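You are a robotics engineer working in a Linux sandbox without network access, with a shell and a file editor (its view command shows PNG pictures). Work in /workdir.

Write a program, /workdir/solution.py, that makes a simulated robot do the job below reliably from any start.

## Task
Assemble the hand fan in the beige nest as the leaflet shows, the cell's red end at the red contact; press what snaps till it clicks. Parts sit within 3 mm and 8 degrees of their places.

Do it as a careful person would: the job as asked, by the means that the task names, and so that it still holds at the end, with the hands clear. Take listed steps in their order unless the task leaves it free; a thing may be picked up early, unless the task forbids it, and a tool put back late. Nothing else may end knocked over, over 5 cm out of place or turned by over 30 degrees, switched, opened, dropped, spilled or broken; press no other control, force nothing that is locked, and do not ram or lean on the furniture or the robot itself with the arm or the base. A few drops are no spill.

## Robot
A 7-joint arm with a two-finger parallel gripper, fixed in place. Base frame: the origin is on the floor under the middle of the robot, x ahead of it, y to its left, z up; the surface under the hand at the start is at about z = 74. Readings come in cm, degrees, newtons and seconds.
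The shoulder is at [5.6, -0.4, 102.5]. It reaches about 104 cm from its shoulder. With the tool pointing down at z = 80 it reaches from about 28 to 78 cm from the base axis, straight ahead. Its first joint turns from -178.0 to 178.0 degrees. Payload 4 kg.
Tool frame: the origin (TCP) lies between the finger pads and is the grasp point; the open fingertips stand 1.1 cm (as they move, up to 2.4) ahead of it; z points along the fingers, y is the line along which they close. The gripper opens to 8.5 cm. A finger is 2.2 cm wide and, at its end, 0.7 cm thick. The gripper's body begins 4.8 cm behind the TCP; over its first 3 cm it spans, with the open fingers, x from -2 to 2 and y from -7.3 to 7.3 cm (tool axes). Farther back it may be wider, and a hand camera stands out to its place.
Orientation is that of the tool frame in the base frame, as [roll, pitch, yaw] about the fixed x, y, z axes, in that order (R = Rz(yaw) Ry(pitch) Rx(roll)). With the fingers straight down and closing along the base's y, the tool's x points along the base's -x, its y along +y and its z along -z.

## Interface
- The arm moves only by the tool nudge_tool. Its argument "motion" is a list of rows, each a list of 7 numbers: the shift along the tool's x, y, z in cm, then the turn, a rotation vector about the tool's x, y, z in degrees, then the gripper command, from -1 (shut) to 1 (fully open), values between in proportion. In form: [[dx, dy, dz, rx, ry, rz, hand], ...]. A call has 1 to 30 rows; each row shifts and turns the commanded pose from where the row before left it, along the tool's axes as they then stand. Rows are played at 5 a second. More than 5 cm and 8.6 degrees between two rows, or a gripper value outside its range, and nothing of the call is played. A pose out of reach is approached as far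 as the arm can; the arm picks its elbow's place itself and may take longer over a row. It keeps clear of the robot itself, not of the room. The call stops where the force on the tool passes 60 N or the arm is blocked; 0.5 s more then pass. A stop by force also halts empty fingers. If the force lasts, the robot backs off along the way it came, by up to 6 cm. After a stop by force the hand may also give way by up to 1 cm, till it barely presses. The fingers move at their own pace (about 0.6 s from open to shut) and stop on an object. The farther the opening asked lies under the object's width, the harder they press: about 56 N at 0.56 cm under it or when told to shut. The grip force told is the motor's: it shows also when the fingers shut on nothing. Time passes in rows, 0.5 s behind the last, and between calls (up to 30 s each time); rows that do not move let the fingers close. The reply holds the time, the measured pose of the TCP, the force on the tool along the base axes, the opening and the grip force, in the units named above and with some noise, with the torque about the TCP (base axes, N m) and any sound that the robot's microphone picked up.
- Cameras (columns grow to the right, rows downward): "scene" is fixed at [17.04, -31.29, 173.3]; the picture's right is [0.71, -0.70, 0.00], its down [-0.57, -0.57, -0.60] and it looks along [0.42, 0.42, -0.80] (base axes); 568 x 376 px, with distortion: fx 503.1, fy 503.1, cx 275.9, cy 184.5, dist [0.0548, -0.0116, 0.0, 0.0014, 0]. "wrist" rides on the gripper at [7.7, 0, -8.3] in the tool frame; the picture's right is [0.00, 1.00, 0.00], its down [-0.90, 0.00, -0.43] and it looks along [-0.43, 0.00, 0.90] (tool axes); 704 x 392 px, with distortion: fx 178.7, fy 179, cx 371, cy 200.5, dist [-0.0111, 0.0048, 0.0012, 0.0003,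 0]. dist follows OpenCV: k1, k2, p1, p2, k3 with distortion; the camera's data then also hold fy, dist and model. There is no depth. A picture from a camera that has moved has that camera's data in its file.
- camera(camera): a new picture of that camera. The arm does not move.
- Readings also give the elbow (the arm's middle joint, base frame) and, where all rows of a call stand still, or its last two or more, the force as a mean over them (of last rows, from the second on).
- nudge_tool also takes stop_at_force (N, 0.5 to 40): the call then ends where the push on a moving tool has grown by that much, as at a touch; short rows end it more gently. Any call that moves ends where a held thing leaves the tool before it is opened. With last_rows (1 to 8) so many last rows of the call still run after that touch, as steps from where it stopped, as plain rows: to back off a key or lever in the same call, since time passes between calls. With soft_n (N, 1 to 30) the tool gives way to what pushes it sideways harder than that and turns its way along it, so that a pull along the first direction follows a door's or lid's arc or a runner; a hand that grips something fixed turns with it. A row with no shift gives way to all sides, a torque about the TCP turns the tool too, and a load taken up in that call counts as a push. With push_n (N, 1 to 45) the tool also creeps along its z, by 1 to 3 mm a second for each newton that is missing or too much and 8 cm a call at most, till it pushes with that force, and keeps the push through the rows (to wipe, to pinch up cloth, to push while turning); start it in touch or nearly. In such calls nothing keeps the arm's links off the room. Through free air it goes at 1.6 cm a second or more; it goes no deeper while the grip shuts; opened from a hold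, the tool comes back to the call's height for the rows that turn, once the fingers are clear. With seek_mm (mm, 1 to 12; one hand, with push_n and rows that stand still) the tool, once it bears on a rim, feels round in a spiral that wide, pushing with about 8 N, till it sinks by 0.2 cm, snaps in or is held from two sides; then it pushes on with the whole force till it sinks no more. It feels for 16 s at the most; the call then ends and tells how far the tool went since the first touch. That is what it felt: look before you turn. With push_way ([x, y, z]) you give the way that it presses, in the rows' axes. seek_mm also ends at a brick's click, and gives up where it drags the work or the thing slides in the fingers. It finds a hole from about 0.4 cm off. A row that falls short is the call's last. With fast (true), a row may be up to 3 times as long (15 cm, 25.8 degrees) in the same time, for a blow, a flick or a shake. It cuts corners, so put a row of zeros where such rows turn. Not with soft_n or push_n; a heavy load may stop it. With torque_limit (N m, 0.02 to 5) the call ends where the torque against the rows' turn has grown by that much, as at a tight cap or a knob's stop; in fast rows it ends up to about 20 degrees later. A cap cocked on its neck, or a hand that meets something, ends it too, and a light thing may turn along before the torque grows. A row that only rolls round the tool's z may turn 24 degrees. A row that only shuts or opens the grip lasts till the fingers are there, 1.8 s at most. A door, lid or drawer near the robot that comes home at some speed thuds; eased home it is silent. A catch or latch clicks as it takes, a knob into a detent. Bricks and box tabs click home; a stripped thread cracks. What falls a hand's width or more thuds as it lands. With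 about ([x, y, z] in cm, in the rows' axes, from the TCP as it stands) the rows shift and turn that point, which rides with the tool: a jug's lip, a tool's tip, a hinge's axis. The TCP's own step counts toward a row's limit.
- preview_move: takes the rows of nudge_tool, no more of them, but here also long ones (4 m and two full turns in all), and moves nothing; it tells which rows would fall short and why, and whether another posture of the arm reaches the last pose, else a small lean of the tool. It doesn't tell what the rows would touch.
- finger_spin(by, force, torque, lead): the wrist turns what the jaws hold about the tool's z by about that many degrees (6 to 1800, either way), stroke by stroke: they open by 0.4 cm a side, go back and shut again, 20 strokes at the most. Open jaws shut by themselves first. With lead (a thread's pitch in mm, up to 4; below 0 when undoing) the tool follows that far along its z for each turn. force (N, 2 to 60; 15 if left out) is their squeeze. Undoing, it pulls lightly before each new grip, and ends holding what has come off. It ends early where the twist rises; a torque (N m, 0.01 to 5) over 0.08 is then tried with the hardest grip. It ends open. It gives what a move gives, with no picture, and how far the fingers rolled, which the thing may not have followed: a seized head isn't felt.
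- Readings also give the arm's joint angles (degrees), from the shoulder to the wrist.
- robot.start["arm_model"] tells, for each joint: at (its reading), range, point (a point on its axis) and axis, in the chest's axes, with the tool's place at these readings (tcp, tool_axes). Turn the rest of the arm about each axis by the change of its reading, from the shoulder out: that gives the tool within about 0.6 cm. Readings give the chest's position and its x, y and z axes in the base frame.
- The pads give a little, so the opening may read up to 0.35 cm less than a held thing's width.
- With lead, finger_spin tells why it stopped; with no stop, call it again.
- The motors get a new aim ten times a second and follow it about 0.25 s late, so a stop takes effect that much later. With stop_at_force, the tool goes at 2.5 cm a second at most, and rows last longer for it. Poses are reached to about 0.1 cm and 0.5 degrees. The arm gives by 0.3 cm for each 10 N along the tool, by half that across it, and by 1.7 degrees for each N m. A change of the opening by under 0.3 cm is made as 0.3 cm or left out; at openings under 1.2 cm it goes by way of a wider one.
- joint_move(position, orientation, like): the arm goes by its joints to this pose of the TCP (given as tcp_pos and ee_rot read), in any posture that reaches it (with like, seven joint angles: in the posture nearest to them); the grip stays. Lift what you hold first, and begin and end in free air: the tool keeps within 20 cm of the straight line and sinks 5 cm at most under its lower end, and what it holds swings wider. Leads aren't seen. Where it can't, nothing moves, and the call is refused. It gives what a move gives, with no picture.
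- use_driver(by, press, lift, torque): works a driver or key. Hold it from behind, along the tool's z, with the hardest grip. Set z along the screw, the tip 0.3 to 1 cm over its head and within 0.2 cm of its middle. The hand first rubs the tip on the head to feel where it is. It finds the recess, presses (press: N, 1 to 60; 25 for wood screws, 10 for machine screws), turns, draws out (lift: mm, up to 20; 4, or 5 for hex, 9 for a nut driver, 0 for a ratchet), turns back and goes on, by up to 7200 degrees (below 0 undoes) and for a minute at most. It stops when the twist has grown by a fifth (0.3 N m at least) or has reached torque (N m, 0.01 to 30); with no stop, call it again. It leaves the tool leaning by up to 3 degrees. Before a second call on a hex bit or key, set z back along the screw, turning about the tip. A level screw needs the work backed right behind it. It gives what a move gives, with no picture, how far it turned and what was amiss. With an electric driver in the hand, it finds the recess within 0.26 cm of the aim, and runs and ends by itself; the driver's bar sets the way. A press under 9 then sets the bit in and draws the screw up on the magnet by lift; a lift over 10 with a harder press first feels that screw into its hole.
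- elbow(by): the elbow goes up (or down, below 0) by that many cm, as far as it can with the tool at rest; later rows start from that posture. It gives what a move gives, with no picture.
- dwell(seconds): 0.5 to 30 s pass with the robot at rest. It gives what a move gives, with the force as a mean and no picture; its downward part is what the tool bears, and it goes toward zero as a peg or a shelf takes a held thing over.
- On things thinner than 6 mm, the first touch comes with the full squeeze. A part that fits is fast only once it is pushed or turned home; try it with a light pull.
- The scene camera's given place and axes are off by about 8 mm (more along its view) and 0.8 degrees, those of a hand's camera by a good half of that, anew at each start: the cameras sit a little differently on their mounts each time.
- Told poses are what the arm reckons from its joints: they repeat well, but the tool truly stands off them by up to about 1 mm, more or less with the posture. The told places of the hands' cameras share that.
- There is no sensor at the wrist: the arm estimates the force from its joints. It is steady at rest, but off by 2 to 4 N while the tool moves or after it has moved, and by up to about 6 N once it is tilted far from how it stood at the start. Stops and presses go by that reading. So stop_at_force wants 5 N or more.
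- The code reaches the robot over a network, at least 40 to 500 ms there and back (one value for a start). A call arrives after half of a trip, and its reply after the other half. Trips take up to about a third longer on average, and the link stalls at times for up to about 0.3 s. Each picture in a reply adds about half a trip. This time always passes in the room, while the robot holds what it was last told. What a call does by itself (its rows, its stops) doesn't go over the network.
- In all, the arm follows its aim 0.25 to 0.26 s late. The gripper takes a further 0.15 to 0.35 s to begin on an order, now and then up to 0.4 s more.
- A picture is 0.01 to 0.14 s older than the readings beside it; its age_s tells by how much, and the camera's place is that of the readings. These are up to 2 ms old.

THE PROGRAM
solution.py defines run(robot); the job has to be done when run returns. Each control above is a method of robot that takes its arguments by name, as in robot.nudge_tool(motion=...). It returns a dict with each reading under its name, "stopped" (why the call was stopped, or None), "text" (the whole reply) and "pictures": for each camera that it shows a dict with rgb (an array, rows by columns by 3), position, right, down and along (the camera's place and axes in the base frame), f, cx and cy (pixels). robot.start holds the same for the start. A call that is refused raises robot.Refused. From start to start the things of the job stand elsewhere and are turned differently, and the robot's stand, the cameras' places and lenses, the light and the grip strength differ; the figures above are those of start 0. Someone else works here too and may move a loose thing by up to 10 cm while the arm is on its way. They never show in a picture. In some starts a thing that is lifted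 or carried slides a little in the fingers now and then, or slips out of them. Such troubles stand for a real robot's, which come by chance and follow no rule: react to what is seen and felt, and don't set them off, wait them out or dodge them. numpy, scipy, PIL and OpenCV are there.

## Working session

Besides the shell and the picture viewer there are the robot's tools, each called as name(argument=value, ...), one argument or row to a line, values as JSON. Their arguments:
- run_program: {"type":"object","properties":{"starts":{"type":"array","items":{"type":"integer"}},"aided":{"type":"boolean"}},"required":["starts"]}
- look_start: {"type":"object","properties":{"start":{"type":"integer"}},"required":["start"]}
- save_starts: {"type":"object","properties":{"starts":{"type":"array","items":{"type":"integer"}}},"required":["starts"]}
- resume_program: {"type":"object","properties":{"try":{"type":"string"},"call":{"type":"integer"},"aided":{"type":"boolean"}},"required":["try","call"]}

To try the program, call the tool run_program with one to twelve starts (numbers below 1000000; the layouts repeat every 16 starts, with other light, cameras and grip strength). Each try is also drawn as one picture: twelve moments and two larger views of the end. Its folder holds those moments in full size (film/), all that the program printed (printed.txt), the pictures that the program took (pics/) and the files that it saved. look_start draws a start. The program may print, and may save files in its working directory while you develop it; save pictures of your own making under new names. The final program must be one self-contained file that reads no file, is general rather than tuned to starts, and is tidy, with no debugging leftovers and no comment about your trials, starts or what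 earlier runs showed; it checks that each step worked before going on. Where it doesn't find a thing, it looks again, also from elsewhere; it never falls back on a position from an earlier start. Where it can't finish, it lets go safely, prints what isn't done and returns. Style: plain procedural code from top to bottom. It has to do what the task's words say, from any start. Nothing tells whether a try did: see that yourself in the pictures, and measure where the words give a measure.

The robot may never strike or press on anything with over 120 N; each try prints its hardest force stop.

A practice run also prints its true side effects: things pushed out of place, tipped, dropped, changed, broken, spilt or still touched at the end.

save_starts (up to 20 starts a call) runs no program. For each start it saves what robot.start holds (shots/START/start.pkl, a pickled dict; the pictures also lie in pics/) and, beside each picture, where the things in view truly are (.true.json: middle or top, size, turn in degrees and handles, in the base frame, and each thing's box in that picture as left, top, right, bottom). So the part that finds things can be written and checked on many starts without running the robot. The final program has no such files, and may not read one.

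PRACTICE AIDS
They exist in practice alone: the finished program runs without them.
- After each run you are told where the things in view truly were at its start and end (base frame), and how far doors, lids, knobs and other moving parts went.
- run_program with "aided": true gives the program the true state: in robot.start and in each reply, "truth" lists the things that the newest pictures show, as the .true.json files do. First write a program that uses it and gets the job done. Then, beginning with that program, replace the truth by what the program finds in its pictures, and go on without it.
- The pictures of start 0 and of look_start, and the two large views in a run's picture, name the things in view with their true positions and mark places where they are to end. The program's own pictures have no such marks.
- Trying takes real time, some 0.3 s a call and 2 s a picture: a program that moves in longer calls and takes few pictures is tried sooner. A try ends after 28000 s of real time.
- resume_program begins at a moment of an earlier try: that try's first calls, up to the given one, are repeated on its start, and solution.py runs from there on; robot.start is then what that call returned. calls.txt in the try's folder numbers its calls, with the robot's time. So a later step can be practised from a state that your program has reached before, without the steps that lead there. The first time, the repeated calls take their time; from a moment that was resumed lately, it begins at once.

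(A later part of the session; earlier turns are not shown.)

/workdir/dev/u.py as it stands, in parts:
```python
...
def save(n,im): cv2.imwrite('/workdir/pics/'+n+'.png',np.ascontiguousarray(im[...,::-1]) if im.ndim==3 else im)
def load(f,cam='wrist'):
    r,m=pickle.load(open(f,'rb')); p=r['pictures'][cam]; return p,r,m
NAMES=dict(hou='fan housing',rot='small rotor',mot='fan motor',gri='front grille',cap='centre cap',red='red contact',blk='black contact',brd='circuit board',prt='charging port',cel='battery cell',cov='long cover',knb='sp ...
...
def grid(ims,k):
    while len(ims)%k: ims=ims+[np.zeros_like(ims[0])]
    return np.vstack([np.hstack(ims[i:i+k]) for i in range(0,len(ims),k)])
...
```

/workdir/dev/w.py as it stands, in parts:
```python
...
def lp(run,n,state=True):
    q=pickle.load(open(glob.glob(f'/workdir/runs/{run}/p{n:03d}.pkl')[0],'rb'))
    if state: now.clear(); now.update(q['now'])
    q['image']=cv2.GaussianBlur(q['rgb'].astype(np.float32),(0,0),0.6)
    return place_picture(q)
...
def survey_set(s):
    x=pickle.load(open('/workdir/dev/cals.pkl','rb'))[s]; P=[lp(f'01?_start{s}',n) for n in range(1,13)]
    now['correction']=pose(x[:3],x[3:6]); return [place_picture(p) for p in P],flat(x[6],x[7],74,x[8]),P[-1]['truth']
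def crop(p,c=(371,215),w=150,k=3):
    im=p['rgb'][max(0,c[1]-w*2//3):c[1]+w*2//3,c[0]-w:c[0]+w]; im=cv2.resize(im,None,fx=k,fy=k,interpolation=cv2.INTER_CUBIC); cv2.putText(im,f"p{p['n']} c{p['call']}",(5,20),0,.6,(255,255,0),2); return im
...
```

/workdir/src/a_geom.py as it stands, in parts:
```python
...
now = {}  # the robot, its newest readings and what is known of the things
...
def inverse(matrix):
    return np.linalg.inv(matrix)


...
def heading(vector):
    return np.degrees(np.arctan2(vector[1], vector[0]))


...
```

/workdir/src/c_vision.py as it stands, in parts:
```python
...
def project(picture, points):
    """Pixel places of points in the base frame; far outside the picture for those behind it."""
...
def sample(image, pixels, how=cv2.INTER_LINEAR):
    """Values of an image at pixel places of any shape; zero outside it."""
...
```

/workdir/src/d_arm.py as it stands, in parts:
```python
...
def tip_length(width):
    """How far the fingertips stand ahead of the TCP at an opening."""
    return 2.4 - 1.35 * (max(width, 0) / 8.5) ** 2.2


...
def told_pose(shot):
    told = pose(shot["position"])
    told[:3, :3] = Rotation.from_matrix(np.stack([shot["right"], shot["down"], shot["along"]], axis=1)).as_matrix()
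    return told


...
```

View /workdir/pics/t.png

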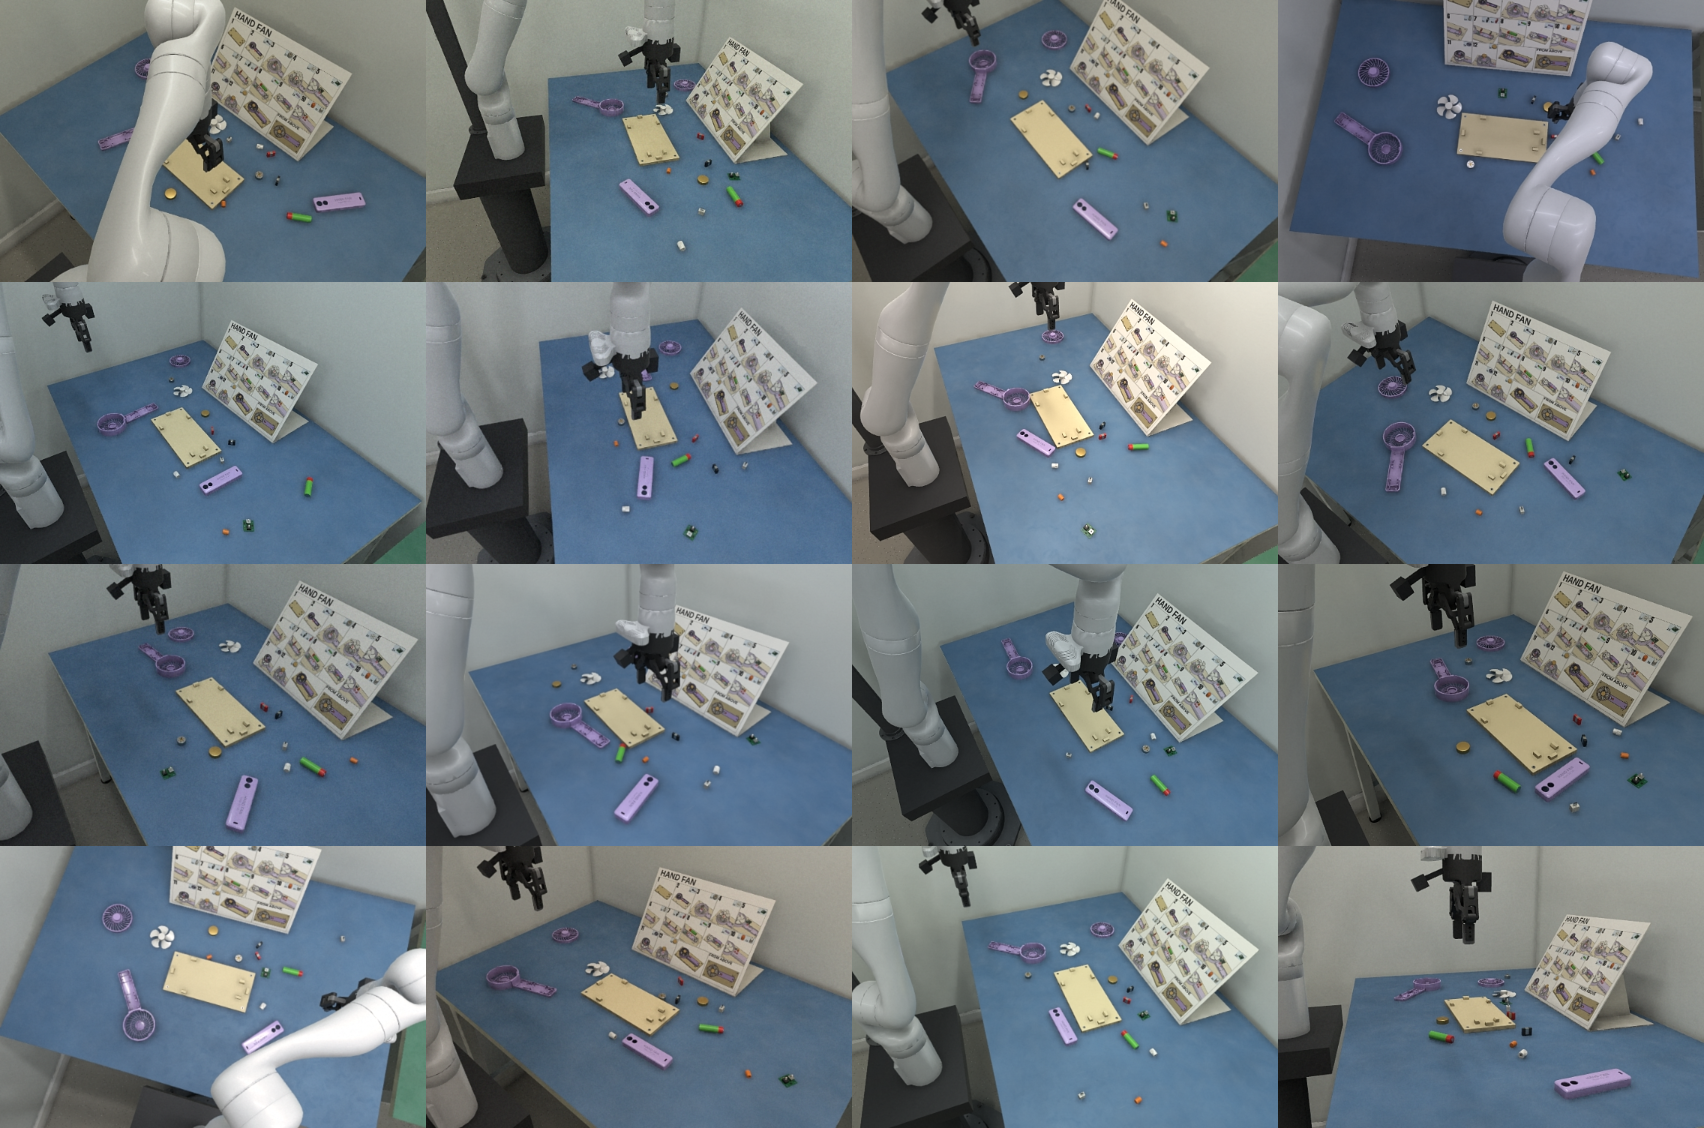

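```bash
cd /workdir && cat > /tmp/a.py <<'E'
exec(open('/workdir/dev/w.py').read())
import json
for s in range(16):
    st=pickle.load(open(f'/workdir/shots/{s}/start.pkl','rb'))
    P,nest,tr=survey_set(s+16)
    # table extents from wrist pictures
    xs,ys=np.arange(0,130,.25),np.arange(-80,90,.25)
    G=np.dstack(np.meshgrid(xs,ys,74.0)); acc=np.zeros(G.shape[:2]); cnt=acc.copy()
    for p in P:
        px=project(p,G); im=sample(p['image'],px); ok=sample(p['clear'],px,0)>0
        blue=(im[...,2]>1.2*im[...,0])&(im[...,2]>1.05*im[...,1])
        acc+=ok&blue; cnt+=ok
    m=(acc>0.5*cnt)&(cnt>0)
    def last(v,a): 
        i=np.flatnonzero(v); return (a[i[0]],a[i[-1]]) if len(i) else None
    m=cv2.morphologyEx(m.astype(np.uint8),cv2.MORPH_OPEN,np.ones((9,9),np.uint8))
    lf=[t for n,t in tr.items() if 'leaf' in n or 'sheet' in n or 'card' in n]
    parts=np.array([t['centre'] for n,t in tr.items() if n in NAMES or True])
    print(s,'y@x45',last(m[:,xs==45][:,0],ys),'y@x80',last(m[:,xs==80][:,0],ys),'x@y40',last(m[ys==40][0],xs),'x@-35',last(m[ys==-35][0],xs),'nest',nest[:2,3].round(0),'leaf',lf and (lf[0]['centre'][:2],lf[0]['yaw']),'parts y',parts[:,1].min(),parts[:,1].max(),'x',parts[:,0].min())
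print(list(tr))
E
python3 /tmp/a.py
```

```text
0 y@x45 (np.float64(-80.0), np.float64(76.0)) y@x80 (np.float64(-44.0), np.float64(64.75)) x@y40 (np.float64(24.0), np.float64(87.0)) x@-35 (np.float64(24.0), np.float64(101.5)) nest [59. 16.] leaf ([91.7, 16.0], -90.0) parts y -75.0 58.2 x 40.1
1 y@x45 (np.float64(-63.75), np.float64(56.0)) y@x80 (np.float64(-63.75), np.float64(56.0)) x@y40 (np.float64(19.0), np.float64(98.75)) x@-35 (np.float64(19.0), np.float64(95.75)) nest [54. -4.] leaf ([86.5, -2.7], -90.0) parts y -48.4 31.6 x 39.1
2 y@x45 (np.float64(-58.75), np.float64(60.75)) y@x80 (np.float64(-59.0), np.float64(60.75)) x@y40 (np.float64(19.0), np.float64(98.5)) x@-35 (np.float64(19.0), np.float64(98.5)) nest [54.  1.] leaf ([87.1, 0.5], -90.0) parts y -45.7 37.8 x 47.8
3 y@x45 (np.float64(-49.0), np.float64(70.5)) y@x80 (np.float64(-49.0), np.float64(65.5)) x@y40 (np.float64(19.0), np.float64(81.75)) x@-35 (np.float64(19.0), np.float64(98.75)) nest [54. 11.] leaf ([86.7, 11.7], -89.0) parts y -32.1 55.3 x 44.1
4 y@x45 (np.float64(-54.0), np.float64(65.5)) y@x80 (np.float64(-54.0), np.float64(63.25)) x@y40 (np.float64(19.0), np.float64(83.0)) x@-35 (np.float64(19.25), np.float64(98.5)) nest [54.  6.] leaf ([85.9, 7.7], -86.0) parts y -34.1 52.1 x 40.6
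5 y@x45 (np.float64(-48.75), np.float64(70.5)) y@x80 (np.float64(-48.75), np.float64(65.25)) x@y40 (np.float64(24.25), np.float64(99.5)) x@-35 (np.float64(24.0), np.float64(103.75)) nest [59. 11.] leaf ([91.8, 8.3], -92.0) parts y -31.8 49.1 x 43.6
6 y@x45 (np.float64(-54.0), np.float64(66.0)) y@x80 (np.float64(-54.25), np.float64(66.0)) x@y40 (np.float64(19.0), np.float64(98.5)) x@-35 (np.float64(19.0), np.float64(98.75)) nest [54.  6.] leaf ([86.7, 6.0], -90.0) parts y -36.0 52.9 x 37.7
7 y@x45 (np.float64(-68.5), np.float64(51.0)) y@x80 (np.float64(-69.0), np.float64(51.0)) x@y40 (np.float64(19.0), np.float64(98.5)) x@-35 (np.float64(19.0), np.float64(80.5)) nest [54. -9.] leaf ([86.7, -9.0], -90.0) parts y -49.1 31.2 x 39.3
8 y@x45 (np.float64(-53.75), np.float64(65.75)) y@x80 (np.float64(-54.0), np.float64(65.75)) x@y40 (np.float64(29.0), np.float64(108.5)) x@-35 (np.float64(29.25), np.float64(103.75)) nest [64.  6.] leaf ([95.9, -1.6], -94.0) parts y -28.6 51.0 x 40.6
9 y@x45 (np.float64(-80.0), np.float64(70.75)) y@x80 (np.float64(-48.75), np.float64(65.25)) x@y40 (np.float64(19.0), np.float64(98.25)) x@-35 (np.float64(19.0), np.float64(98.5)) nest [54. 11.] leaf ([84.2, 4.4], -85.0) parts y -25.0 49.1 x 39.2
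10 y@x45 (np.float64(-67.5), np.float64(50.75)) y@x80 (np.float64(-63.75), np.float64(50.75)) x@y40 (np.float64(19.25), np.float64(98.75)) x@-35 (np.float64(19.25), np.float64(75.25)) nest [54. -9.] leaf ([85.2, -13.3], -93.0) parts y -41.9 28.6 x 40.4
11 y@x45 (np.float64(-80.0), np.float64(75.75)) y@x80 (np.float64(-44.0), np.float64(75.75)) x@y40 (np.float64(24.0), np.float64(81.75)) x@-35 (np.float64(24.0), np.float64(103.5)) nest [59. 16.] leaf ([91.5, 23.0], -90.0) parts y -75.0 58.8 x 43.8
12 y@x45 (np.float64(-49.25), np.float64(70.5)) y@x80 (np.float64(-49.0), np.float64(63.5)) x@y40 (np.float64(19.0), np.float64(89.0)) x@-35 (np.float64(22.25), np.float64(98.5)) nest [54. 11.] leaf ([86.7, 11.0], -90.0) parts y -27.8 47.2 x 39.6
13 y@x45 (np.float64(-63.75), np.float64(55.75)) y@x80 (np.float64(-63.75), np.float64(55.75)) x@y40 (np.float64(23.75), np.float64(103.5)) x@-35 (np.float64(24.0), np.float64(94.5)) nest [59. -4.] leaf ([91.7, -5.4], -90.0) parts y -51.6 41.3 x 42.9
14 y@x45 (np.float64(-48.75), np.float64(70.5)) y@x80 (np.float64(-48.75), np.float64(65.5)) x@y40 (np.float64(24.25), np.float64(93.75)) x@-35 (np.float64(24.25), np.float64(103.75)) nest [59. 11.] leaf ([91.7, 11.0], -90.0) parts y -27.1 43.7 x 42.2
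15 y@x45 (np.float64(-59.0), np.float64(60.5)) y@x80 (np.float64(-58.75), np.float64(60.75)) x@y40 (np.float64(19.0), np.float64(97.0)) x@-35 (np.float64(19.25), np.float64(98.5)) nest [54.  1.] leaf ([86.7, 1.0], -90.0) parts y -44.7 43.5 x 40.5
['fan housing', 'circuit board', 'red contact', 'black contact', 'battery cell', 'charging port', 'fan motor', 'small rotor', 'front grille', 'centre cap', 'long cover', 'speed knob', 'power key', 'leaflet']
```

```bash
cd /workdir && cat > /tmp/a.py <<'E'
exec(open('/workdir/dev/w.py').read())
for s in range(16):
    P,nest,tr=survey_set(s+16)
    odd={n:t['centre'] for n,t in tr.items() if abs(t['centre'][1]-nest[1,3])>44 or t['centre'][0]-nest[0,3]>27 and n!='leaflet' or t['centre'][0]-nest[0,3]<-19}
    print(s,nest[:2,3].round(0),round(heading(nest[:3,0])),{n:np.round(np.array(c[:2])-nest[:2,3]).tolist() for n,c in odd.items()})
E
python3 /tmp/a.py
```

```text
0 [59. 16.] -90 {'yellow handle shell': [4.0, -91.0], 'blue handle shell': [-11.0, -91.0]}
1 [54. -4.] -90 {'front grille': [28.0, 36.0], 'speed knob': [-4.0, -44.0]}
2 [54.  1.] -90 {'front grille': [28.0, 36.0], 'power key': [5.0, -47.0]}
3 [54. 11.] -90 {'front grille': [17.0, 44.0]}
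4 [54.  6.] -90 {'front grille': [23.0, 46.0]}
5 [59. 11.] -90 {}
6 [54.  6.] -90 {'front grille': [17.0, 47.0]}
7 [54. -9.] -90 {}
8 [64.  6.] -90 {'circuit board': [-23.0, -13.0], 'front grille': [12.0, 45.0]}
9 [54. 11.] -90 {'front grille': [32.0, 35.0]}
10 [54. -9.] -90 {'front grille': [34.0, 25.0]}
11 [59. 16.] -90 {'yellow handle shell': [4.0, -91.0], 'blue handle shell': [-10.0, -91.0]}
12 [54. 11.] -90 {}
13 [59. -4.] -90 {'circuit board': [4.0, -48.0], 'front grille': [14.0, 45.0]}
14 [59. 11.] -90 {}
15 [54.  1.] -90 {'long cover': [9.0, -46.0]}
```

```bash
cd /workdir && cat dev/p.sh; dev/p.sh 019_start25 key 24 | cut -c1-220
```

```text
#!/bin/bash
# p.sh run part [lines] [skip]
awk -v n="===== $2" 'index($0,"=====")&&p{exit} index($0,n){p=1} p' /workdir/runs/$1/log.txt | grep -v "look for\|heard: snap" | sed -e 's/array//g; s/  */ /g; s/; the commanded pose.*//' | tail -n +${4:-2} | head -${3:-14} | cut -c1-150
[c963 p301] seen key (True, 0.83, ([48.074, -9.249, 74.59 ]), ([ 0.038, -0.04 , 0. ])) TRUE [48.2, -9.2] foot 74.0 yaw -168.0 tilt 90
[c965 p301] take False 1.76 10.53 [ 0. -0.] miss 0.06
[c967 p302] gripped 1.2 22.3 0.71 [0.017 0.067] [-0.736 -0.009 1.981] [ 0.2 0. -0. ]
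[c967 p302] lay at [ 44.827 -10.548 74.59 ] -76.0 [ 0.057 -0.335]
[c970 p303] laid [-0.05 -0.04 0. ]
[c974 p304] seen key (True, 0.83, ([ 44.852, -11.289, 74.59 ]), ([-0.16 , 0.013, 0. ])) TRUE [45.0, -11.3] foot 73.9 yaw -166.0 tilt 90
[c978 p306] bore 0.74 {1: 0.42050928, -1: -0.090129256} [ 0.01 -0.013 0. ] -76.48
[c980 p306] take None None -76.48 [ 14.024 -58.338] miss 0.06
[c982 p307] gripped 1.2 22.4 1.0 [0.034 0.022] [-0.092 0.009 3.376] [-0.5 0. -0. ]
[c982 p307] lay at [45.704 -8.524 74. ] -12.0 [-29.723 5.85 ]
[c985 p308] laid [ 0. 0.05 -0.04]
[c989 p309] seen key (True, 0.55, ([45.82 , -8.506, 74.775]), ([0.116, 0.019, 0. ])) TRUE [45.9, -8.5] foot 74.0 yaw -18.0 tilt 0
[c991 p309] take True 2.67 -11.94 [-0. -0.] miss 0.03
[c993 p310] gripped 1.2 23.5 0.68 [-0.092 0.034] [-0.069 0.011 3.512] [0. 0. 0.]
[c994 p310] DROPPED key
[c1002 p314] look near key 0.72 True at [21.9 -8.2 -0.4] tilt 178 TRUE d 0.2 tilt 0
[c1002 p314] rescue {'cost': 48.92, 'width': 1.18, 'opening': 2.38, 'left': 0.0, 'room': 0.39}
[c1004 p314] take None 0.39 -76.49 [-5.436 27.677] miss 0.08
[c1006 p315] gripped 1.2 22.4 0.95 [-0.032 0.063] [-0.694 0.07 2.073] [0. 0. 0.]
[c1006 p315] lay at [42.939 -4.571 74.57 ] -68.0 [ 22.39 -55.286]
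[c1010 p316] laid [ 0.01 -0.03 1.25]
[c1022 p320] look near key 0.88 False at [20.2 -9. -0.6] tilt 90 TRUE d 0.2 tilt 90
[c1024 p320] take False 0.46 -86.47 [-0. -0.] miss 0.41
[c1027 p321] seen key (True, 0.81, ([44.617, -2.176, 74.59 ]), ([-0.001, 0.037, 0. ])) TRUE [44.8, -2.2] foot 73.8 yaw -175.0 tilt 90
```

```bash
cd /workdir && for n in 1010 1024 1028 1029; do grep -A7 "^#$n " runs/019_start25/replies.txt | cut -c1-260; done; dev/p.sh 019_start25 key 8 26
```

```text
#1010 nudge_tool {'motion': 13, 'stop_at_force': 5}
time_s: 2121.9
tcp_pos: [42.52, -3.29, 77.43]
ee_rot: [179.9, -59.8, -67.8]
contact_force: [-4.4, 1.4, -2.1]
ft_torque: [-0.46, -0.32, 0.31]
gripper_width: 1.2
grip_force: 22.7
#1024 nudge_tool {'motion': 4, 'stop_at_force': 8}
time_s: 2150.8
tcp_pos: [44.67, -2.15, 76.98]
ee_rot: [-179.9, 0.0, -86.6]
contact_force: [-1.3, 0.1, -1.6]
ft_torque: [0.01, -0.18, -0.01]
gripper_width: 2.37
grip_force: 0.1
#1028 nudge_tool {'motion': 5}
time_s: 2155.9
tcp_pos: [44.74, -2.28, 79.63]
ee_rot: [179.9, 0.0, -83.8]
contact_force: [-2.3, 0.9, -4.1]
ft_torque: [-0.14, -0.31, -0.01]
gripper_width: 2.37
grip_force: 0.0
#1029 nudge_tool {'motion': 5, 'stop_at_force': 8}
time_s: 2158.1
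tcp_pos: [44.75, -2.21, 77.0]
ee_rot: [179.9, 0.0, -84.4]
contact_force: [-1.3, -0.6, -2.6]
ft_torque: [0.03, -0.13, -0.07]
gripper_width: 2.37
grip_force: 0.0
[c1029 p321] take False 0.43 -84.11 [-0. -0.] miss 0.42
[c1032 p322] seen key (True, 0.82, ([44.622, -2.174, 74.59 ]), ([0.005, 0.003, 0. ])) TRUE [44.8, -2.2] foot 73.8 yaw -175.0 tilt 90
[c1034 p322] take False 0.43 -84.8 [-0. -0.] miss 0.42
[c1037 p323] seen key (True, 0.82, ([44.631, -2.214, 74.59 ]), ([ 0.01, -0.04, 0. ])) TRUE [44.8, -2.2] foot 73.8 yaw -175.0 tilt 90
[c1039 p323] take False 0.44 -85.41 [-0. -0.] miss 0.39
[c1042 p324] seen key (True, 0.83, ([44.636, -2.155, 74.59 ]), ([0.005, 0.059, 0. ])) TRUE [44.8, -2.2] foot 73.8 yaw -175.0 tilt 90
[c1044 p324] take False 0.43 -85.49 [-0. -0.] miss 0.39
[c1047 p325] seen key (True, 0.79, ([44.636, -2.174, 74.59 ]), ([-0. , -0.02, 0. ])) TRUE [44.8, -2.2] foot 73.8 yaw -175.0 tilt 90
```

```bash
cd /workdir && for n in 1023 1024 ; do grep -A14 "^#$n " runs/019_start25/replies.txt | cut -c1-400; done; cat > /tmp/a.py <<'E'
exec(open('/workdir/dev/w.py').read())
p=lp('019_start25',321); print(now['nest'][:3,3], now['bias'], now['correction'][:3,3], {k:v['middle'] for k,v in now['things'].items()})
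save('t',grid([crop(lp('019_start25',n),w=90,k=4) for n in (315,316,321,322)],2))
E
python3 /tmp/a.py
```

```text
#1023 nudge_tool {'motion': 15}
time_s: 2148.6
tcp_pos: [44.73, -2.23, 79.57]
ee_rot: [-179.9, 0.0, -86.6]
contact_force: [-1.6, -0.4, -1.7]
mean force: [-1.29, -0.56, -2.88]
ft_torque: [0.12, -0.28, -0.13]
gripper_width: 2.37
grip_force: 0.1
joint angles: [4.6, 33.2, 11.1, 117.1, -12.0, 30.7, -71.5]
elbow: [29.12, 1.29, 137.61]
joints allow a turn about the tool's z of: [160.0, -320.0]
chest position: [-0.01, 0.0, 102.48]
chest axes: [[1.0, 0.0, 0.0], [0.0, 1.0, 0.0], [0.0, 0.0, 1.0]]
#1024 nudge_tool {'motion': 4, 'stop_at_force': 8}
#1024 nudge_tool {'motion': 4, 'stop_at_force': 8}
time_s: 2150.8
tcp_pos: [44.67, -2.15, 76.98]
ee_rot: [-179.9, 0.0, -86.6]
contact_force: [-1.3, 0.1, -1.6]
ft_torque: [0.01, -0.18, -0.01]
gripper_width: 2.37
grip_force: 0.1
joint angles: [3.7, 36.7, 9.8, 118.0, -13.3, 26.3, -70.3]
elbow: [31.2, 1.1, 136.2]
joints allow a turn about the tool's z of: [160.0, -320.0]
chest position: [-0.01, 0.0, 102.48]
chest axes: [[1.0, 0.0, 0.0], [0.0, 1.0, 0.0], [0.0, 0.0, 1.0]]
stopped in row 4: the force on the tool changed by as much as was asked; the commanded pose now lies on the row's line, as far along as the tool got
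#1025 nudge_tool {'motion': 2}
[53.69  11.022 74.   ] [-0.103  0.023  0.   ] [-0.216  0.09   0.166] {'knob': array([ 61.372, -23.048,  74.7  ]), 'grille': array([85.34 , 45.831, 75.08 ]), 'cap': array([43.696, 40.997, 74.565]), 'key': array([44.618, -2.213, 74.59 ])}
```

View /workdir/pics/t.png

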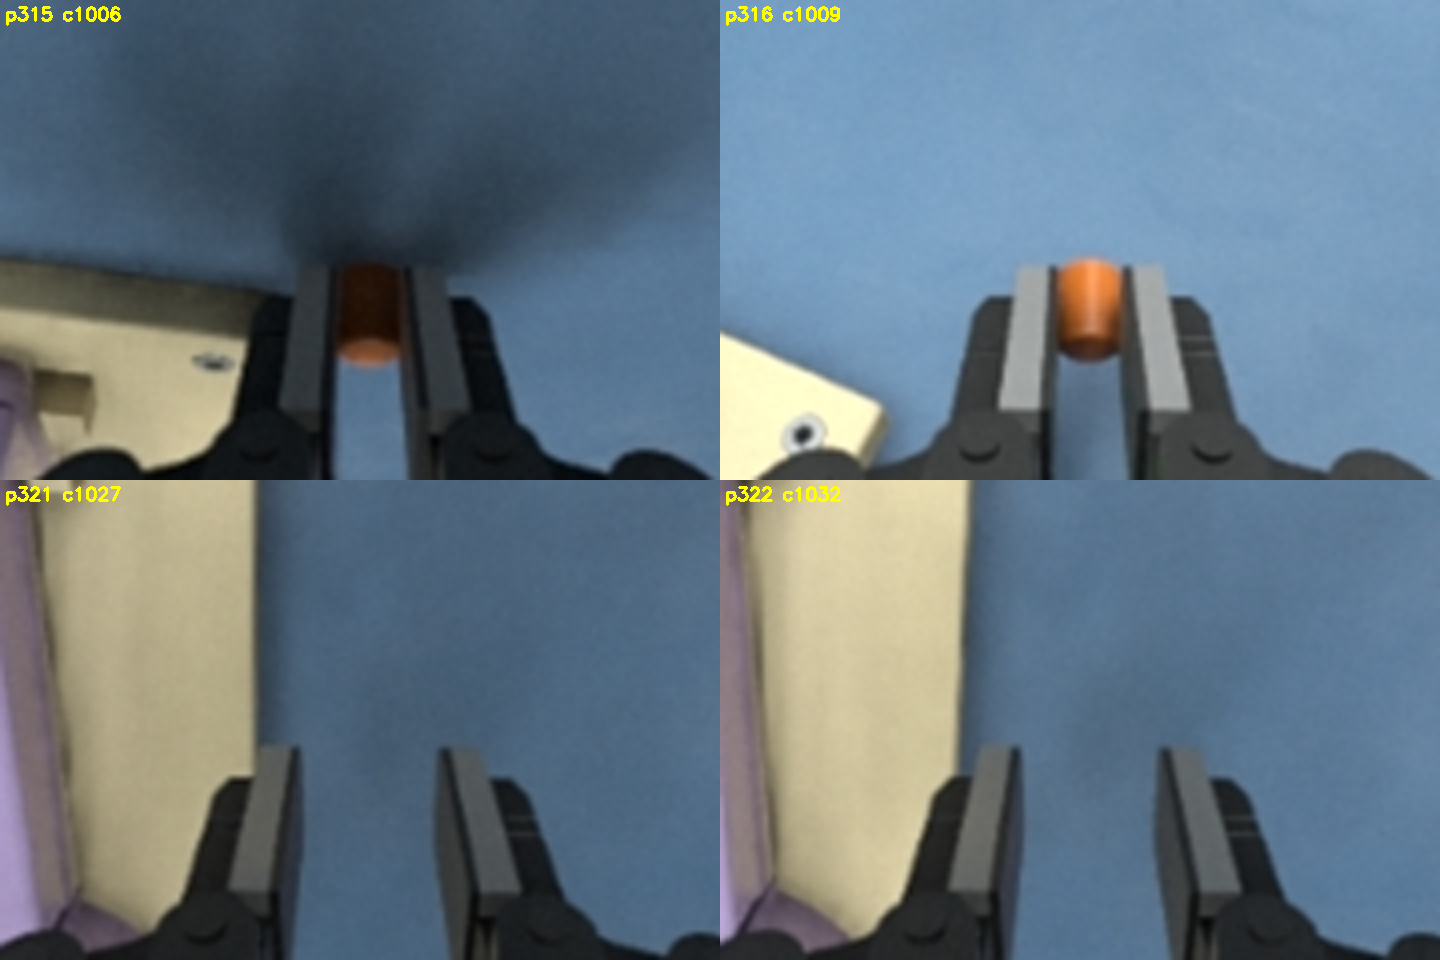

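```bash
cd /workdir && cat > /tmp/a.py <<'E'
exec(open('/workdir/dev/w.py').read())
p=lp('019_start25',321)
cam=inverse(p['tool'])@p['pose']
def ray(u,v,x):
    d=cam[:3,:3]@np.array([(u-p['cx'])/p['f'],(v-p['cy'])/p['fy'],1]); return cam[:3,3]+d*(x-cam[0,3])/d[0]
print(p['width'],tip_length(p['width']))
for nm,(a,b) in dict(tip_out=(262,747),tip_in=(300,747),pad_top=(230,890),link_low=(232,780),link_mid=(213,822),link_top=(185,910),Rtip_out=(480,747),Rlink=(508,780)).items():
    u,v=281+(a+.5)/4-.5,155+(b-480+.5)/4-.5
    print(nm,[ray(u,v,x).round(2) for x in (1.1,.7,.5)])
# scene close-ups of the fingers
ims=[]
for s in (3,15,13,11):
    st=pickle.load(open(f'/workdir/shots/{s}/start.pkl','rb')); q=dict(st['pictures']['scene']); q['pose']=told_pose(q)
    c=project(q,np.array(st['tcp_pos'])); k=9
    M=np.array([[k,0,250-k*c[0]],[0,k,330-k*c[1]]]); im=cv2.warpAffine(q['rgb'],M,(500,500),flags=cv2.INTER_CUBIC); ims.append((255*(im/255)**.6).astype(np.uint8))
save('t',grid(ims,4))
E
python3 /tmp/a.py
```

```text
2.37 2.3187060000022908
tip_out [array([ 1.1 , -1.79,  2.  ]), array([ 0.7 , -1.89,  2.63]), array([ 0.5 , -1.94,  2.95])]
tip_in [array([ 1.1 , -1.15,  2.01]), array([ 0.7 , -1.21,  2.64]), array([ 0.5 , -1.24,  2.96])]
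pad_top [array([ 1.1 , -1.78, -1.36]), array([ 0.7 , -1.88, -0.93]), array([ 0.5 , -1.92, -0.71])]
link_low [array([ 1.1 , -2.14,  1.03]), array([ 0.7 , -2.26,  1.61]), array([ 0.5 , -2.32,  1.89])]
link_mid [array([ 1.1 , -2.24, -0.01]), array([ 0.7 , -2.37,  0.5 ]), array([ 0.5 , -2.43,  0.76])]
link_top [array([ 1.1 , -2.27, -1.7 ]), array([ 0.7 , -2.39, -1.29]), array([ 0.5 , -2.46, -1.09])]
Rtip_out [array([1.1 , 1.89, 2.06]), array([0.7 , 2.02, 2.7 ]), array([0.5 , 2.08, 3.02])]
Rlink [array([1.1 , 2.18, 1.1 ]), array([0.7 , 2.33, 1.68]), array([0.5 , 2.4 , 1.97])]
```

```bash
cd /workdir && cat dev/fallen.py dev/fs.py dev/ed.py; cat dev/s.py; for p in motor port black red cover key knob cap; do echo "--- $p"; dev/p.sh 019_start26 $p 7; done
```

```text
exec(open('/workdir/dev/w.py').read())
import re
TN = {"housing": "fan housing", "board": "circuit board", "cell": "battery cell", "port": "charging port", "motor": "fan motor", "rotor": "small rotor", "grille": "front grille", "cap": "centre cap", "cover": "long cover", "knob": "speed knob", "key": "power key", "red contact": "red contact", "black contact": "black contact"}
def cases(pat='018_*'):
    for d in sorted(glob.glob('/workdir/runs/'+pat)):
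        for l in open(d+'/log.txt'):
            m=re.match(r'\[c\d+ p(\d+)\] FALLEN ([a-z ]+) \[',l)
            if m: yield d.split('/')[-1],int(m[1]),m[2]
exec(open('/workdir/dev/fallen.py').read())
part=int(sys.argv[2]); ims=[]
for i,(run,n,name) in enumerate(cases(sys.argv[1])):
    if i%2!=part or (len(sys.argv)>3 and name.split()[0] not in sys.argv[3:]): continue
    P=[lp(run,k) for k in range(n-5,n+1)]; t=P[-1]['truth'][TN[name]]; c=np.array(t['centre']); point=np.r_[now['last seen'][name][:2],TABLE+1]
    if norm(point[:2]-c[:2])>16: continue
    now['things']={k:v for k,v in now['things'].items() if k!=name}
    t0=time.time(); a,qa=search(name,P[:3],point,15); t1=time.time()
    b,qb=search(name,P[3:],c,3,[a] if a is not None else [])
    f=lambda p,q:'none' if p is None else f"q{q:.2f} d{norm(middle_of(name,p)-c):.1f} tilt{np.degrees(np.arccos(np.clip(p[2,2],-1,1))):4.0f}"
    print(run[-2:],n,name[:5].ljust(5),'T',str(t['tilt']).ljust(3),'|',f(a,qa),'|',f(b,qb),f'| {t1-t0:.0f}s {time.time()-t1:.0f}s',flush=True)
    if b is not None: cv2.imwrite(f'pics/f_{i:02d}.png',show(P[4],PARTS[name]['shape'],b,200)[...,::-1])
def sub(f,a,b):
    f='/workdir/'+f; s=open(f).read(); assert a in s,(f,a); open(f,'w').write(s.replace(a,b))
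def cut(f,a,b,new):
    f='/workdir/'+f; s=open(f).read(); i=s.index(a); j=s.index(b,i) if b else len(s); open(f,'w').write(s[:i]+new+s[j:])
"""summary of a batch: s.py NNN [-v]"""
import sys,glob,re,numpy as np
def nums(t): return [float(x) for x in re.findall(r'-?\d+\.?\d*(?:e-?\d+)?',t)]
S={}
for d in sorted(glob.glob(f'/workdir/runs/{sys.argv[1]}_*'),key=lambda d:int(d.split('start')[1])):
    L=open(d+'/log.txt').read().split('\n'); part=None; out=[]; takes={}
    for l in L:
        b=l.split('] ',1)[-1]; odd=False; add=lambda k,v:S.setdefault((k,part),[]).append(v)
        if '=====' in l: part=b[6:]; continue
        if '!!' in l and 'held thing left' not in l and 'heard: snap' not in l: odd=True
        if b.startswith(('look','rescue','DROP','FAIL')): odd=True
        if b.startswith('survey') and 'True' not in b: odd=True
        if b.startswith('seen'):
            m=re.search(r'\((True|False), ([\d.]+).*array\(\[([^\]]*)\]\)\)',b)
            odd=not m or m[1]=='False' or float(m[2])<0.4 or np.hypot(*nums(m[3])[:2])>1
        if b.startswith('take'): takes[part]=takes.get(part,0)+1; odd=nums(b)[-1]>0.25
        if b.startswith('gripped'):
            v=nums(b); add('grip w,share,dx,dy',[v[0],*v[2:5]]); odd=v[2]<0.45 or abs(v[3])>0.2
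        if b.startswith('  held'):
            v=nums(b); add('held share,dx,dy,dyaw',v[:4]); odd=v[0]<0.4 or np.hypot(v[1],v[2])>0.12
        if b.startswith('    touch'): v=nums(b); add('touch',v[:3])
        if b.startswith('laid'): v=nums(b); odd=abs(v[2])>0.25
        if b.startswith('pressed'): v=nums(b); add('press',v[:4]); odd=abs(v[1])>0.13 or v[2]>44
        if b.startswith('SEATED'):
            v=nums(b); add('seat share,base,dx,dy',v[:4]); odd=v[0]<0.45 or np.hypot(v[2],v[3])>0.2
        if odd: out.append(f'  {part}: '+re.sub(r'array|\s(?=\s)','',l)[:175])
    print(d.split('/')[-1],open(d+'/printed.txt').read().strip()[-110:],'| takes',{k:v for k,v in takes.items() if v>1+(k in('key','knob','grille'))*2}); print(*out[:int(sys.argv[3]) if len(sys.argv)>3 else 10],sep='\n',end='\n' if out else '')
if '-v' in sys.argv:
    np.set_printoptions(precision=2,suppress=True,linewidth=200)
    for k in sorted({k for k,_ in S}):
        print(k)
        for (kk,p),v in S.items():
            if kk==k: print(f'   {p[:7]:7} n{len(v)}',np.mean(v,0),np.std(v,0))
--- motor
[c243 p84] seen motor (True, 0.9, ([ 63.376, -30.574, 75.15 ]), ([-0.037, -0.222, 0. ])) TRUE [63.3, -30.6] foot 74.0 yaw 73.0 tilt 0
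[c245 p84] take True 1.43 -27.89 [-0. -0.] miss 0.03
[c247 p85] gripped 2.36 30.6 0.73 [0.121 0.045] [0.127 0.037 3.207] [0. 0. 0.]
[c248 p85] DROPPED motor
[c258 p90] look near motor 0.41 True at [14. 22.7 0.5] tilt 83 TRUE d 18.9 tilt 137
[c264 p93] look near motor 0.39 True at [12.1 23. 1.1] tilt 83 TRUE d 18.0 tilt 137
[c270 p96] look near motor 0.41 True at [-9. 24.1 -0.2] tilt 151 TRUE d 19.7 tilt 137
--- port
[c1745 p645] seen port (True, 1.0, ([ 40.508, -20.483, 75.01 ]), ([ 0.006, -0.061, 0. ])) TRUE [40.4, -20.5] foot 74.0 yaw 41.0 tilt 0
[c1747 p645] take True 2.48 42.11 [ 0. -0.] miss 0.05
[c1749 p646] gripped 1.6 30.0 0.86 [-0.063 0.049] [-0.046 0.029 3.289] [0. 0. 0.1]
[c1750 p646] DROPPED port
[c1758 p650] look near port 0.76 True at [14.5 -3.3 0.5] tilt 88 TRUE d 0.1 tilt 90
[c1758 p650] rescue {'cost': 107.77, 'width': 1.62, 'opening': 2.32, 'left': 2.0, 'room': 0.03}
[c1761 p650] take None 0.03 -97.09 [ -4.879 -47.359] miss 0.1
--- black
[c2159 p769] seen black contact (True, 0.71, ([ 62.727, -11.519, 74.955]), ([-0.018, -0.139, 0. ])) TRUE [62.7, -11.5] foot 74.0 yaw -148.0 tilt 0
[c2161 p769] take True 0.2 31.79 [ 0. -0.] miss 5.37
[c2164 p770] seen black contact (True, 0.56, ([ 62.748, -11.527, 74.955]), ([ 0.022, -0.008, 0. ])) TRUE [62.7, -11.5] foot 74.0 yaw -148.0 tilt 0
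[c2166 p770] take True 0.2 33.14 [ 0. -0.] miss 7.08
[c2169 p771] seen black contact (True, 0.62, ([ 62.747, -11.482, 74.955]), ([-0.001, 0.045, 0. ])) TRUE [62.7, -11.5] foot 74.0 yaw -148.0 tilt 0
[c2171 p771] take True 0.2 32.16 [ 0. -0.] miss 7.32
[c2174 p772] seen black contact (True, 0.6, ([ 62.75 , -11.495, 74.955]), ([ 0.003, -0.013, 0. ])) TRUE [62.7, -11.5] foot 74.0 yaw -148.0 tilt 0
--- red
[c2313 p799] seen red contact (True, 0.87, ([ 71.798, -12.218, 74.955]), ([-0.047, 0.029, 0. ])) TRUE [71.8, -12.2] foot 74.0 yaw -45.0 tilt 0
[c2315 p799] take True 0.87 -45.18 [-0. -0.] miss 0.11
[c2317 p800] gripped 2.4 34.1 0.83 [0.026 0.032] [0.045 0.006 3.703] [0. 0. 0.3]
[c2318 p800] DROPPED red contact
[c2334 p806] look near red contact 0.79 True at [ 9.5 17.6 -0.8] tilt 89 TRUE d 0.2 tilt 90
[c2334 p806] rescue {'cost': 82.61, 'width': 2.4, 'opening': 3.6, 'left': 30.0, 'room': 0.35}
[c2336 p806] take None 0.35 -39.33 [1.942 0.69 ] miss 0.04
--- cover
[c3435 p1115] seen cover (True, 0.88, ([ 43.244, -38.088, 74.875]), ([-0.023, -0.011, 0. ])) TRUE [43.1, -38.1] foot 74.0 yaw -67.0 tilt 0
[c3437 p1115] take True 2.3 -66.93 [-0. -0.] miss 0.05
[c3439 p1116] gripped 4.0 30.4 0.86 [-0.094 -0.018] [-0.714 0.007 2.828] [0. 0. 0.1]
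[c3442 p1117] held 0.8 [0.016 0.004] 0.02 base 0.39 [0.001 0.004] 0.03 err [0.03 0.07 2.29] TRUE [ 0.07 -0.05] foot 2.2 yaw -90.0 tilt 0
[c3444 p1117] touch [-0.03 0.08 1.28] F [-1.2, -1.6, -1.4] w 4.0 stop
[c3445 p1117] !! nudged [-0.05 -0.01 0.77] F [-1.6, -0.1, 9.8] w 4.0 
[c3448 p1118] held 0.4 [0.158 0.012] 1.16 base 0.32 [-0.046 0. ] 0.0 err [0.21 0.01 2.25] TRUE [ 0.12 -0.05] foot 1.6 yaw -90.0 tilt 6
--- key
[c4319 p1365] seen key (True, 0.83, ([67.723, -3.166, 74.59 ]), ([-0.179, -0.143, 0. ])) TRUE [67.6, -3.1] foot 74.0 yaw 12.0 tilt 90
[c4321 p1365] take False 1.76 13.8 [ 0. -0.] miss 0.05
[c4323 p1366] gripped 1.21 30.9 0.67 [ 0.004 -0.01 ] [-0.739 0.01 1.985] [-0. 0. 0.]
[c4323 p1366] lay at [67.396 -5.098 74.59 ] 86.0 [-0.107 0.044]
[c4326 p1367] laid [ 0.03 -0.02 -0.01]
[c4330 p1368] seen key (True, 0.79, ([67.54 , -4.267, 74.59 ]), ([0.091, 0.057, 0. ])) TRUE [67.4, -4.3] foot 73.9 yaw -5.0 tilt 90
[c4334 p1370] bore 0.7 {1: -0.10317278, -1: 0.31709164} [ 0.014 -0.073 0. ] 83.56
--- knob
[c4841 p1541] seen knob (True, 0.39, ([ 41.161, -25.499, 74.96 ]), ([-0.107, -0.195, 0. ])) TRUE [68.5, -28.2] foot 74.0 yaw -115.0 tilt 90
[c4843 p1541] take True 2.82 -35.64 [-0. -0.] miss 0.1
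[c4845 p1542] gripped 0.95 6.7 0.31 [-0.03 0.006] [-0.055 0.002 3.888] [0. 0. 0.]
[c4849 p1543] seen knob (True, 0.37, ([ 41.281, -25.787, 74.96 ]), ([ 0.12 , -0.288, -0. ])) TRUE [68.5, -28.2] foot 74.0 yaw -115.0 tilt 90
[c4851 p1543] take True 2.82 -35.86 [-0. -0.] miss 0.05
[c4853 p1544] gripped 0.95 29.6 0.2 [0.041 0.012] [-0.02 -0.074 3.835] [0. 0. 0.]
[c4857 p1545] seen knob (True, 0.4, ([ 41.212, -25.913, 74.96 ]), ([-0.069, -0.126, 0. ])) TRUE [68.5, -28.2] foot 74.0 yaw -115.0 tilt 90
--- cap
[c5117 p1608] seen cap (True, 0.65, ([71.109, 16.397, 74.565]), ([-0.032, -0.003, 0. ])) TRUE [71.0, 16.4] foot 74.0 yaw -31.0 tilt 0
[c5119 p1608] take True 2.06 14.05 [ 0. -0.] miss 0.08
[c5121 p1609] gripped 3.25 30.2 0.32 [0.054 0.068] [0.008 0.014 2.659] [0. 0. 0.]
[c5123 p1610] held 0.89 [-0.154 -0. ] 0.0 base 0.51 [ 0.007 -0.009] 0.19 err [ 0.03 -0.04 1.67] TRUE [-0.07 -0.16] foot 1.7 yaw 45.0 tilt 1
[c5123 p1610] lay at [54.507 10.396 74. ] 12.0 [ 0.395 -0.012]
[c5126 p1611] laid [ 0.07 -0.01 -0.06]
[c5136 p1615] look near cap 0.5 True at [-0.4 6.2 2.9] tilt 87 TRUE d 13.6 tilt 0
```

```bash
cd /workdir && for n in 2159 2160 2161 2165 2166; do grep -A13 "^#$n " runs/019_start26/replies.txt | grep -v "chest\|allow\|grip\|time_s\|torque" | cut -c1-300 | head -9; done; dev/p.sh 019_start26 port 22 9;  dev/p.sh 019_start26 red 16 9
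```

```text
#2160 nudge_tool {'motion': 5}
tcp_pos: [59.16, -13.43, 82.28]
ee_rot: [-179.9, 0.0, 30.6]
contact_force: [-1.7, -1.5, 0.1]
joint angles: [-43.8, 92.5, -112.1, 80.7, -83.7, -111.3, 175.4]
elbow: [35.42, -30.09, 101.21]
out of reach, approached as far as the arm can: row 3 (row 3: joint 7 at its end (1 is at the shoulder); short by 4.2 cm and 1.0 degrees)
#2161 nudge_tool {'motion': 8, 'stop_at_force': 8}
tcp_pos: [59.63, -13.18, 81.7]
ee_rot: [179.6, -0.2, 30.7]
contact_force: [-1.6, -0.9, 2.2]
joint angles: [-44.9, 88.8, -104.8, 80.5, -88.4, -104.7, 175.2]
elbow: [34.79, -30.6, 103.99]
out of reach, approached as far as the arm can: row 2 (row 2: joint 7 at its end (1 is at the shoulder); short by 0.9 cm and 0.0 degrees)
#2165 nudge_tool {'motion': 5}
tcp_pos: [59.73, -13.23, 84.33]
ee_rot: [179.7, -0.2, 30.2]
contact_force: [-1.8, -1.5, -0.1]
joint angles: [-44.2, 87.1, -107.3, 78.9, -89.2, -107.4, 175.2]
elbow: [35.19, -30.31, 105.2]
out of reach, approached as far as the arm can: row 2 (row 2: joint 7 at its end (1 is at the shoulder); short by 2.2 cm and 2.0 degrees)
#2166 nudge_tool {'motion': 9, 'stop_at_force': 8}
tcp_pos: [59.77, -13.15, 83.83]
ee_rot: [-179.8, 0.1, 30.2]
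contact_force: [-0.9, 0.0, -0.2]
joint angles: [-44.0, 87.5, -106.9, 78.4, -89.3, -107.2, 175.5]
elbow: [35.3, -30.2, 104.91]
out of reach, approached as far as the arm can: row 1 (row 1: joint 7 at its end (1 is at the shoulder); short by 0.5 cm and 0.0 degrees)
[c1763 p651] gripped 1.16 4.4 0.53 [-0.034 -0.172] [-0.311 0.446 3.687] [ 0.4 0. -0. ]
[c1774 p655] look near port 0.81 True at [15.2 -3.2 0.5] tilt 89 TRUE d 0.1 tilt 90
[c1774 p655] rescue {'cost': 68.35, 'width': 1.62, 'opening': 2.82, 'left': 0.0, 'room': 0.03}
[c1776 p655] take None 0.03 84.68 [ 0.136 -28.806] miss 0.48
[c1785 p659] look near port 0.82 True at [15.2 -3.1 0.5] tilt 89 TRUE d 0.1 tilt 90
[c1785 p659] rescue {'cost': 88.38, 'width': 1.62, 'opening': 2.82, 'left': 2.0, 'room': 0.06}
[c1788 p659] take None 0.06 -95.8 [ -3.393 -48.538] miss 0.48
[c1798 p663] look near port 0.82 True at [15.2 -3.1 0.5] tilt 89 TRUE d 0.1 tilt 90
[c1798 p663] rescue {'cost': 106.66, 'width': 1.62, 'opening': 2.82, 'left': 0.0, 'room': 0.05}
[c1800 p663] take None 0.05 84.04 [ -0.369 -29.014] miss 0.51
[c1809 p667] look near port 0.82 True at [15.2 -3.1 0.5] tilt 89 TRUE d 0.1 tilt 90
[c1809 p667] rescue {'cost': 121.99, 'width': 1.62, 'opening': 2.82, 'left': 0.0, 'room': 0.04}
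[c1812 p667] take None 0.04 -96.44 [ -3.29 -59.211] miss 0.52
[c1822 p671] look near port 0.86 True at [15.1 -3.2 0.5] tilt 88 TRUE d 0.1 tilt 90
[c1822 p671] rescue {'cost': 150.56, 'width': 1.62, 'opening': 2.82, 'left': 0.0, 'room': 0.05}
[c1824 p671] take None 0.05 84.66 [ -4.505 -27.756] miss 0.54
[c1833 p675] look near port 0.81 True at [15.2 -3.1 0.5] tilt 89 TRUE d 0.1 tilt 90
[c1833 p675] rescue {'cost': 140.43, 'width': 1.62, 'opening': 2.82, 'left': 22.0, 'room': 0.04}
[c1835 p675] take None 0.04 -96.42 [ -0.927 -28.946] miss 0.6
[c1844 p679] look near port 0.83 True at [15.2 -3.2 0.5] tilt 89 TRUE d 0.1 tilt 90
[c1844 p679] rescue {'cost': 174.0, 'width': 1.62, 'opening': 2.82, 'left': 0.0, 'room': 0.03}
[c1847 p679] take None 0.03 -96.13 [ -4.105 -58.522] miss 0.52
[c2338 p807] gripped 2.4 30.2 0.84 [0.007 0.054] [-1.42 0.019 2.216] [-0. 0. -0.]
[c2338 p807] lay at [ 65.926 -13.245 74.177] 48.0 [40.219 44.449]
[c2341 p808] laid [2.57 0.94 3.48]
[c2357 p814] look near red contact 0.82 True at [10.7 14.8 0.1] tilt 90 TRUE d 0.1 tilt 90
[c2357 p814] rescue {'cost': 9.92, 'width': 0.71, 'opening': 1.91, 'left': 0.0, 'room': 0.96}
[c2359 p814] take None 0.96 -115.94 [18.178 36.059] miss 0.09
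[c2361 p815] gripped 0.71 51.7 0.64 [-0.028 0.069] [-0.757 -0.038 3.064] [0. 0.9 0. ]
[c2361 p815] lay at [ 66.245 -12.891 74. ] -12.0 [ 48.453 -10.444]
[c2365 p816] laid [0.02 0.05 0.06]
[c2379 p822] look near red contact 0.9 False at [10.9 12.3 -0.2] tilt 0 TRUE d 0.2 tilt 0
[c2381 p822] take True 1.89 76.83 [ 0. -0.] miss 0.07
[c2383 p823] gripped 2.4 30.6 0.87 [-0.011 0.027] [0.006 0.001 3.681] [0. 0. 0.2]
[c2385 p824] held 0.87 [-0.044 -0.002] 0.5 base 0.2 [-0.032 0.004] -0.06 err [0.09 0.08 2.62] TRUE [-0.04 -0.04] foot 2.7 yaw 91.0 tilt 1
[c2387 p824] touch [-0.07 0.17 1.51] F [-4.0, -0.8, 1.3] w 2.4 stop
[c2388 p824] !! nudged [-0.07 0.2 1.5 ] F [-4.2, -1.3, 11.9] w 2.4 
[c2391 p825] held 0.42 [-0.2 -0.028] -0.16 base 0.22 [-0.035 0.024] -0.04 err [ 0.25 -0.32 1.48] TRUE [-0.01 -0.45] foot 2.7 yaw 90.0 tilt 2
```

```bash
cd /workdir && cat > dev/j.py <<'E'
import glob,re,sys,numpy as np
for d in sorted(sum([glob.glob(f'/workdir/runs/{a}_*') for a in sys.argv[1:]],[])):
    n=0;J=[];N=[];oor=[]
    for l in open(d+'/replies.txt'):
        if l[0]=='#': n=int(l[1:].split()[0])
        if l.startswith('joint angles'): J.append(eval(l[14:]));N.append(n)
        if l.startswith('out of reach'): oor.append(n)
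    J=np.array(J)[2:];N=np.array(N)[2:]; bad=N[np.abs(J[:,2])>60]
    print(d[-11:],'min',J.min(0).round().astype(int),'max',J.max(0).round().astype(int),'bad',len(bad),bad[:3],'oor',len(oor),oor[:3])
E
python3 dev/j.py 017 019
```

```text
017_start16 min [ -46    6  -48   39  -31   -8 -155] max [ 46  82  38 136  48 100 144] bad 0 [] oor 6 [12, 28, 37]
017_start17 min [ -82    6  -51   34  -44  -21 -129] max [ 40  86  48 140  44  95 136] bad 0 [] oor 17 [22, 26, 29]
017_start19 min [ -42    6  -45   38  -56  -18 -149] max [ 45  87  60 138  50  97 112] bad 0 [] oor 12 [8, 13, 27]
017_start20 min [ -31    7  -36   80  -22  -20 -135] max [ 44  41  39 140  20  72 118] bad 0 [] oor 2 [20, 26]
017_start21 min [ -65    7  -53   32  -66  -13 -148] max [ 73  83  61 130  42  97 154] bad 1 [307] oor 16 [20, 26, 32]
017_start22 min [ -46    7  -65   81  -31  -24 -132] max [ 94  52  68 142  31  60 123] bad 8 [38 41 51] oor 17 [16, 21, 27]
019_start22 min [-118    6  -84   30  -67  -61 -174] max [ 78 103  70 142  81  98 175] bad 3 [ 640  944 2316] oor 55 [2, 15, 18]
019_start25 min [ -64    6  -69   33  -55  -33 -175] max [ 81  87  63 138  67 108 138] bad 4 [150 979 980] oor 24 [12, 26, 29]
019_start26 min [-107    6 -119   32 -175 -118 -175] max [ 90 126  80 138  74 107 176] bad 185 [297 298 299] oor 254 [20, 26, 29]
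019_start27 min [ -68    6  -58   28  -70  -74 -150] max [ 76  88  57 135  52 104 170] bad 0 [] oor 21 [2, 11, 22]
```

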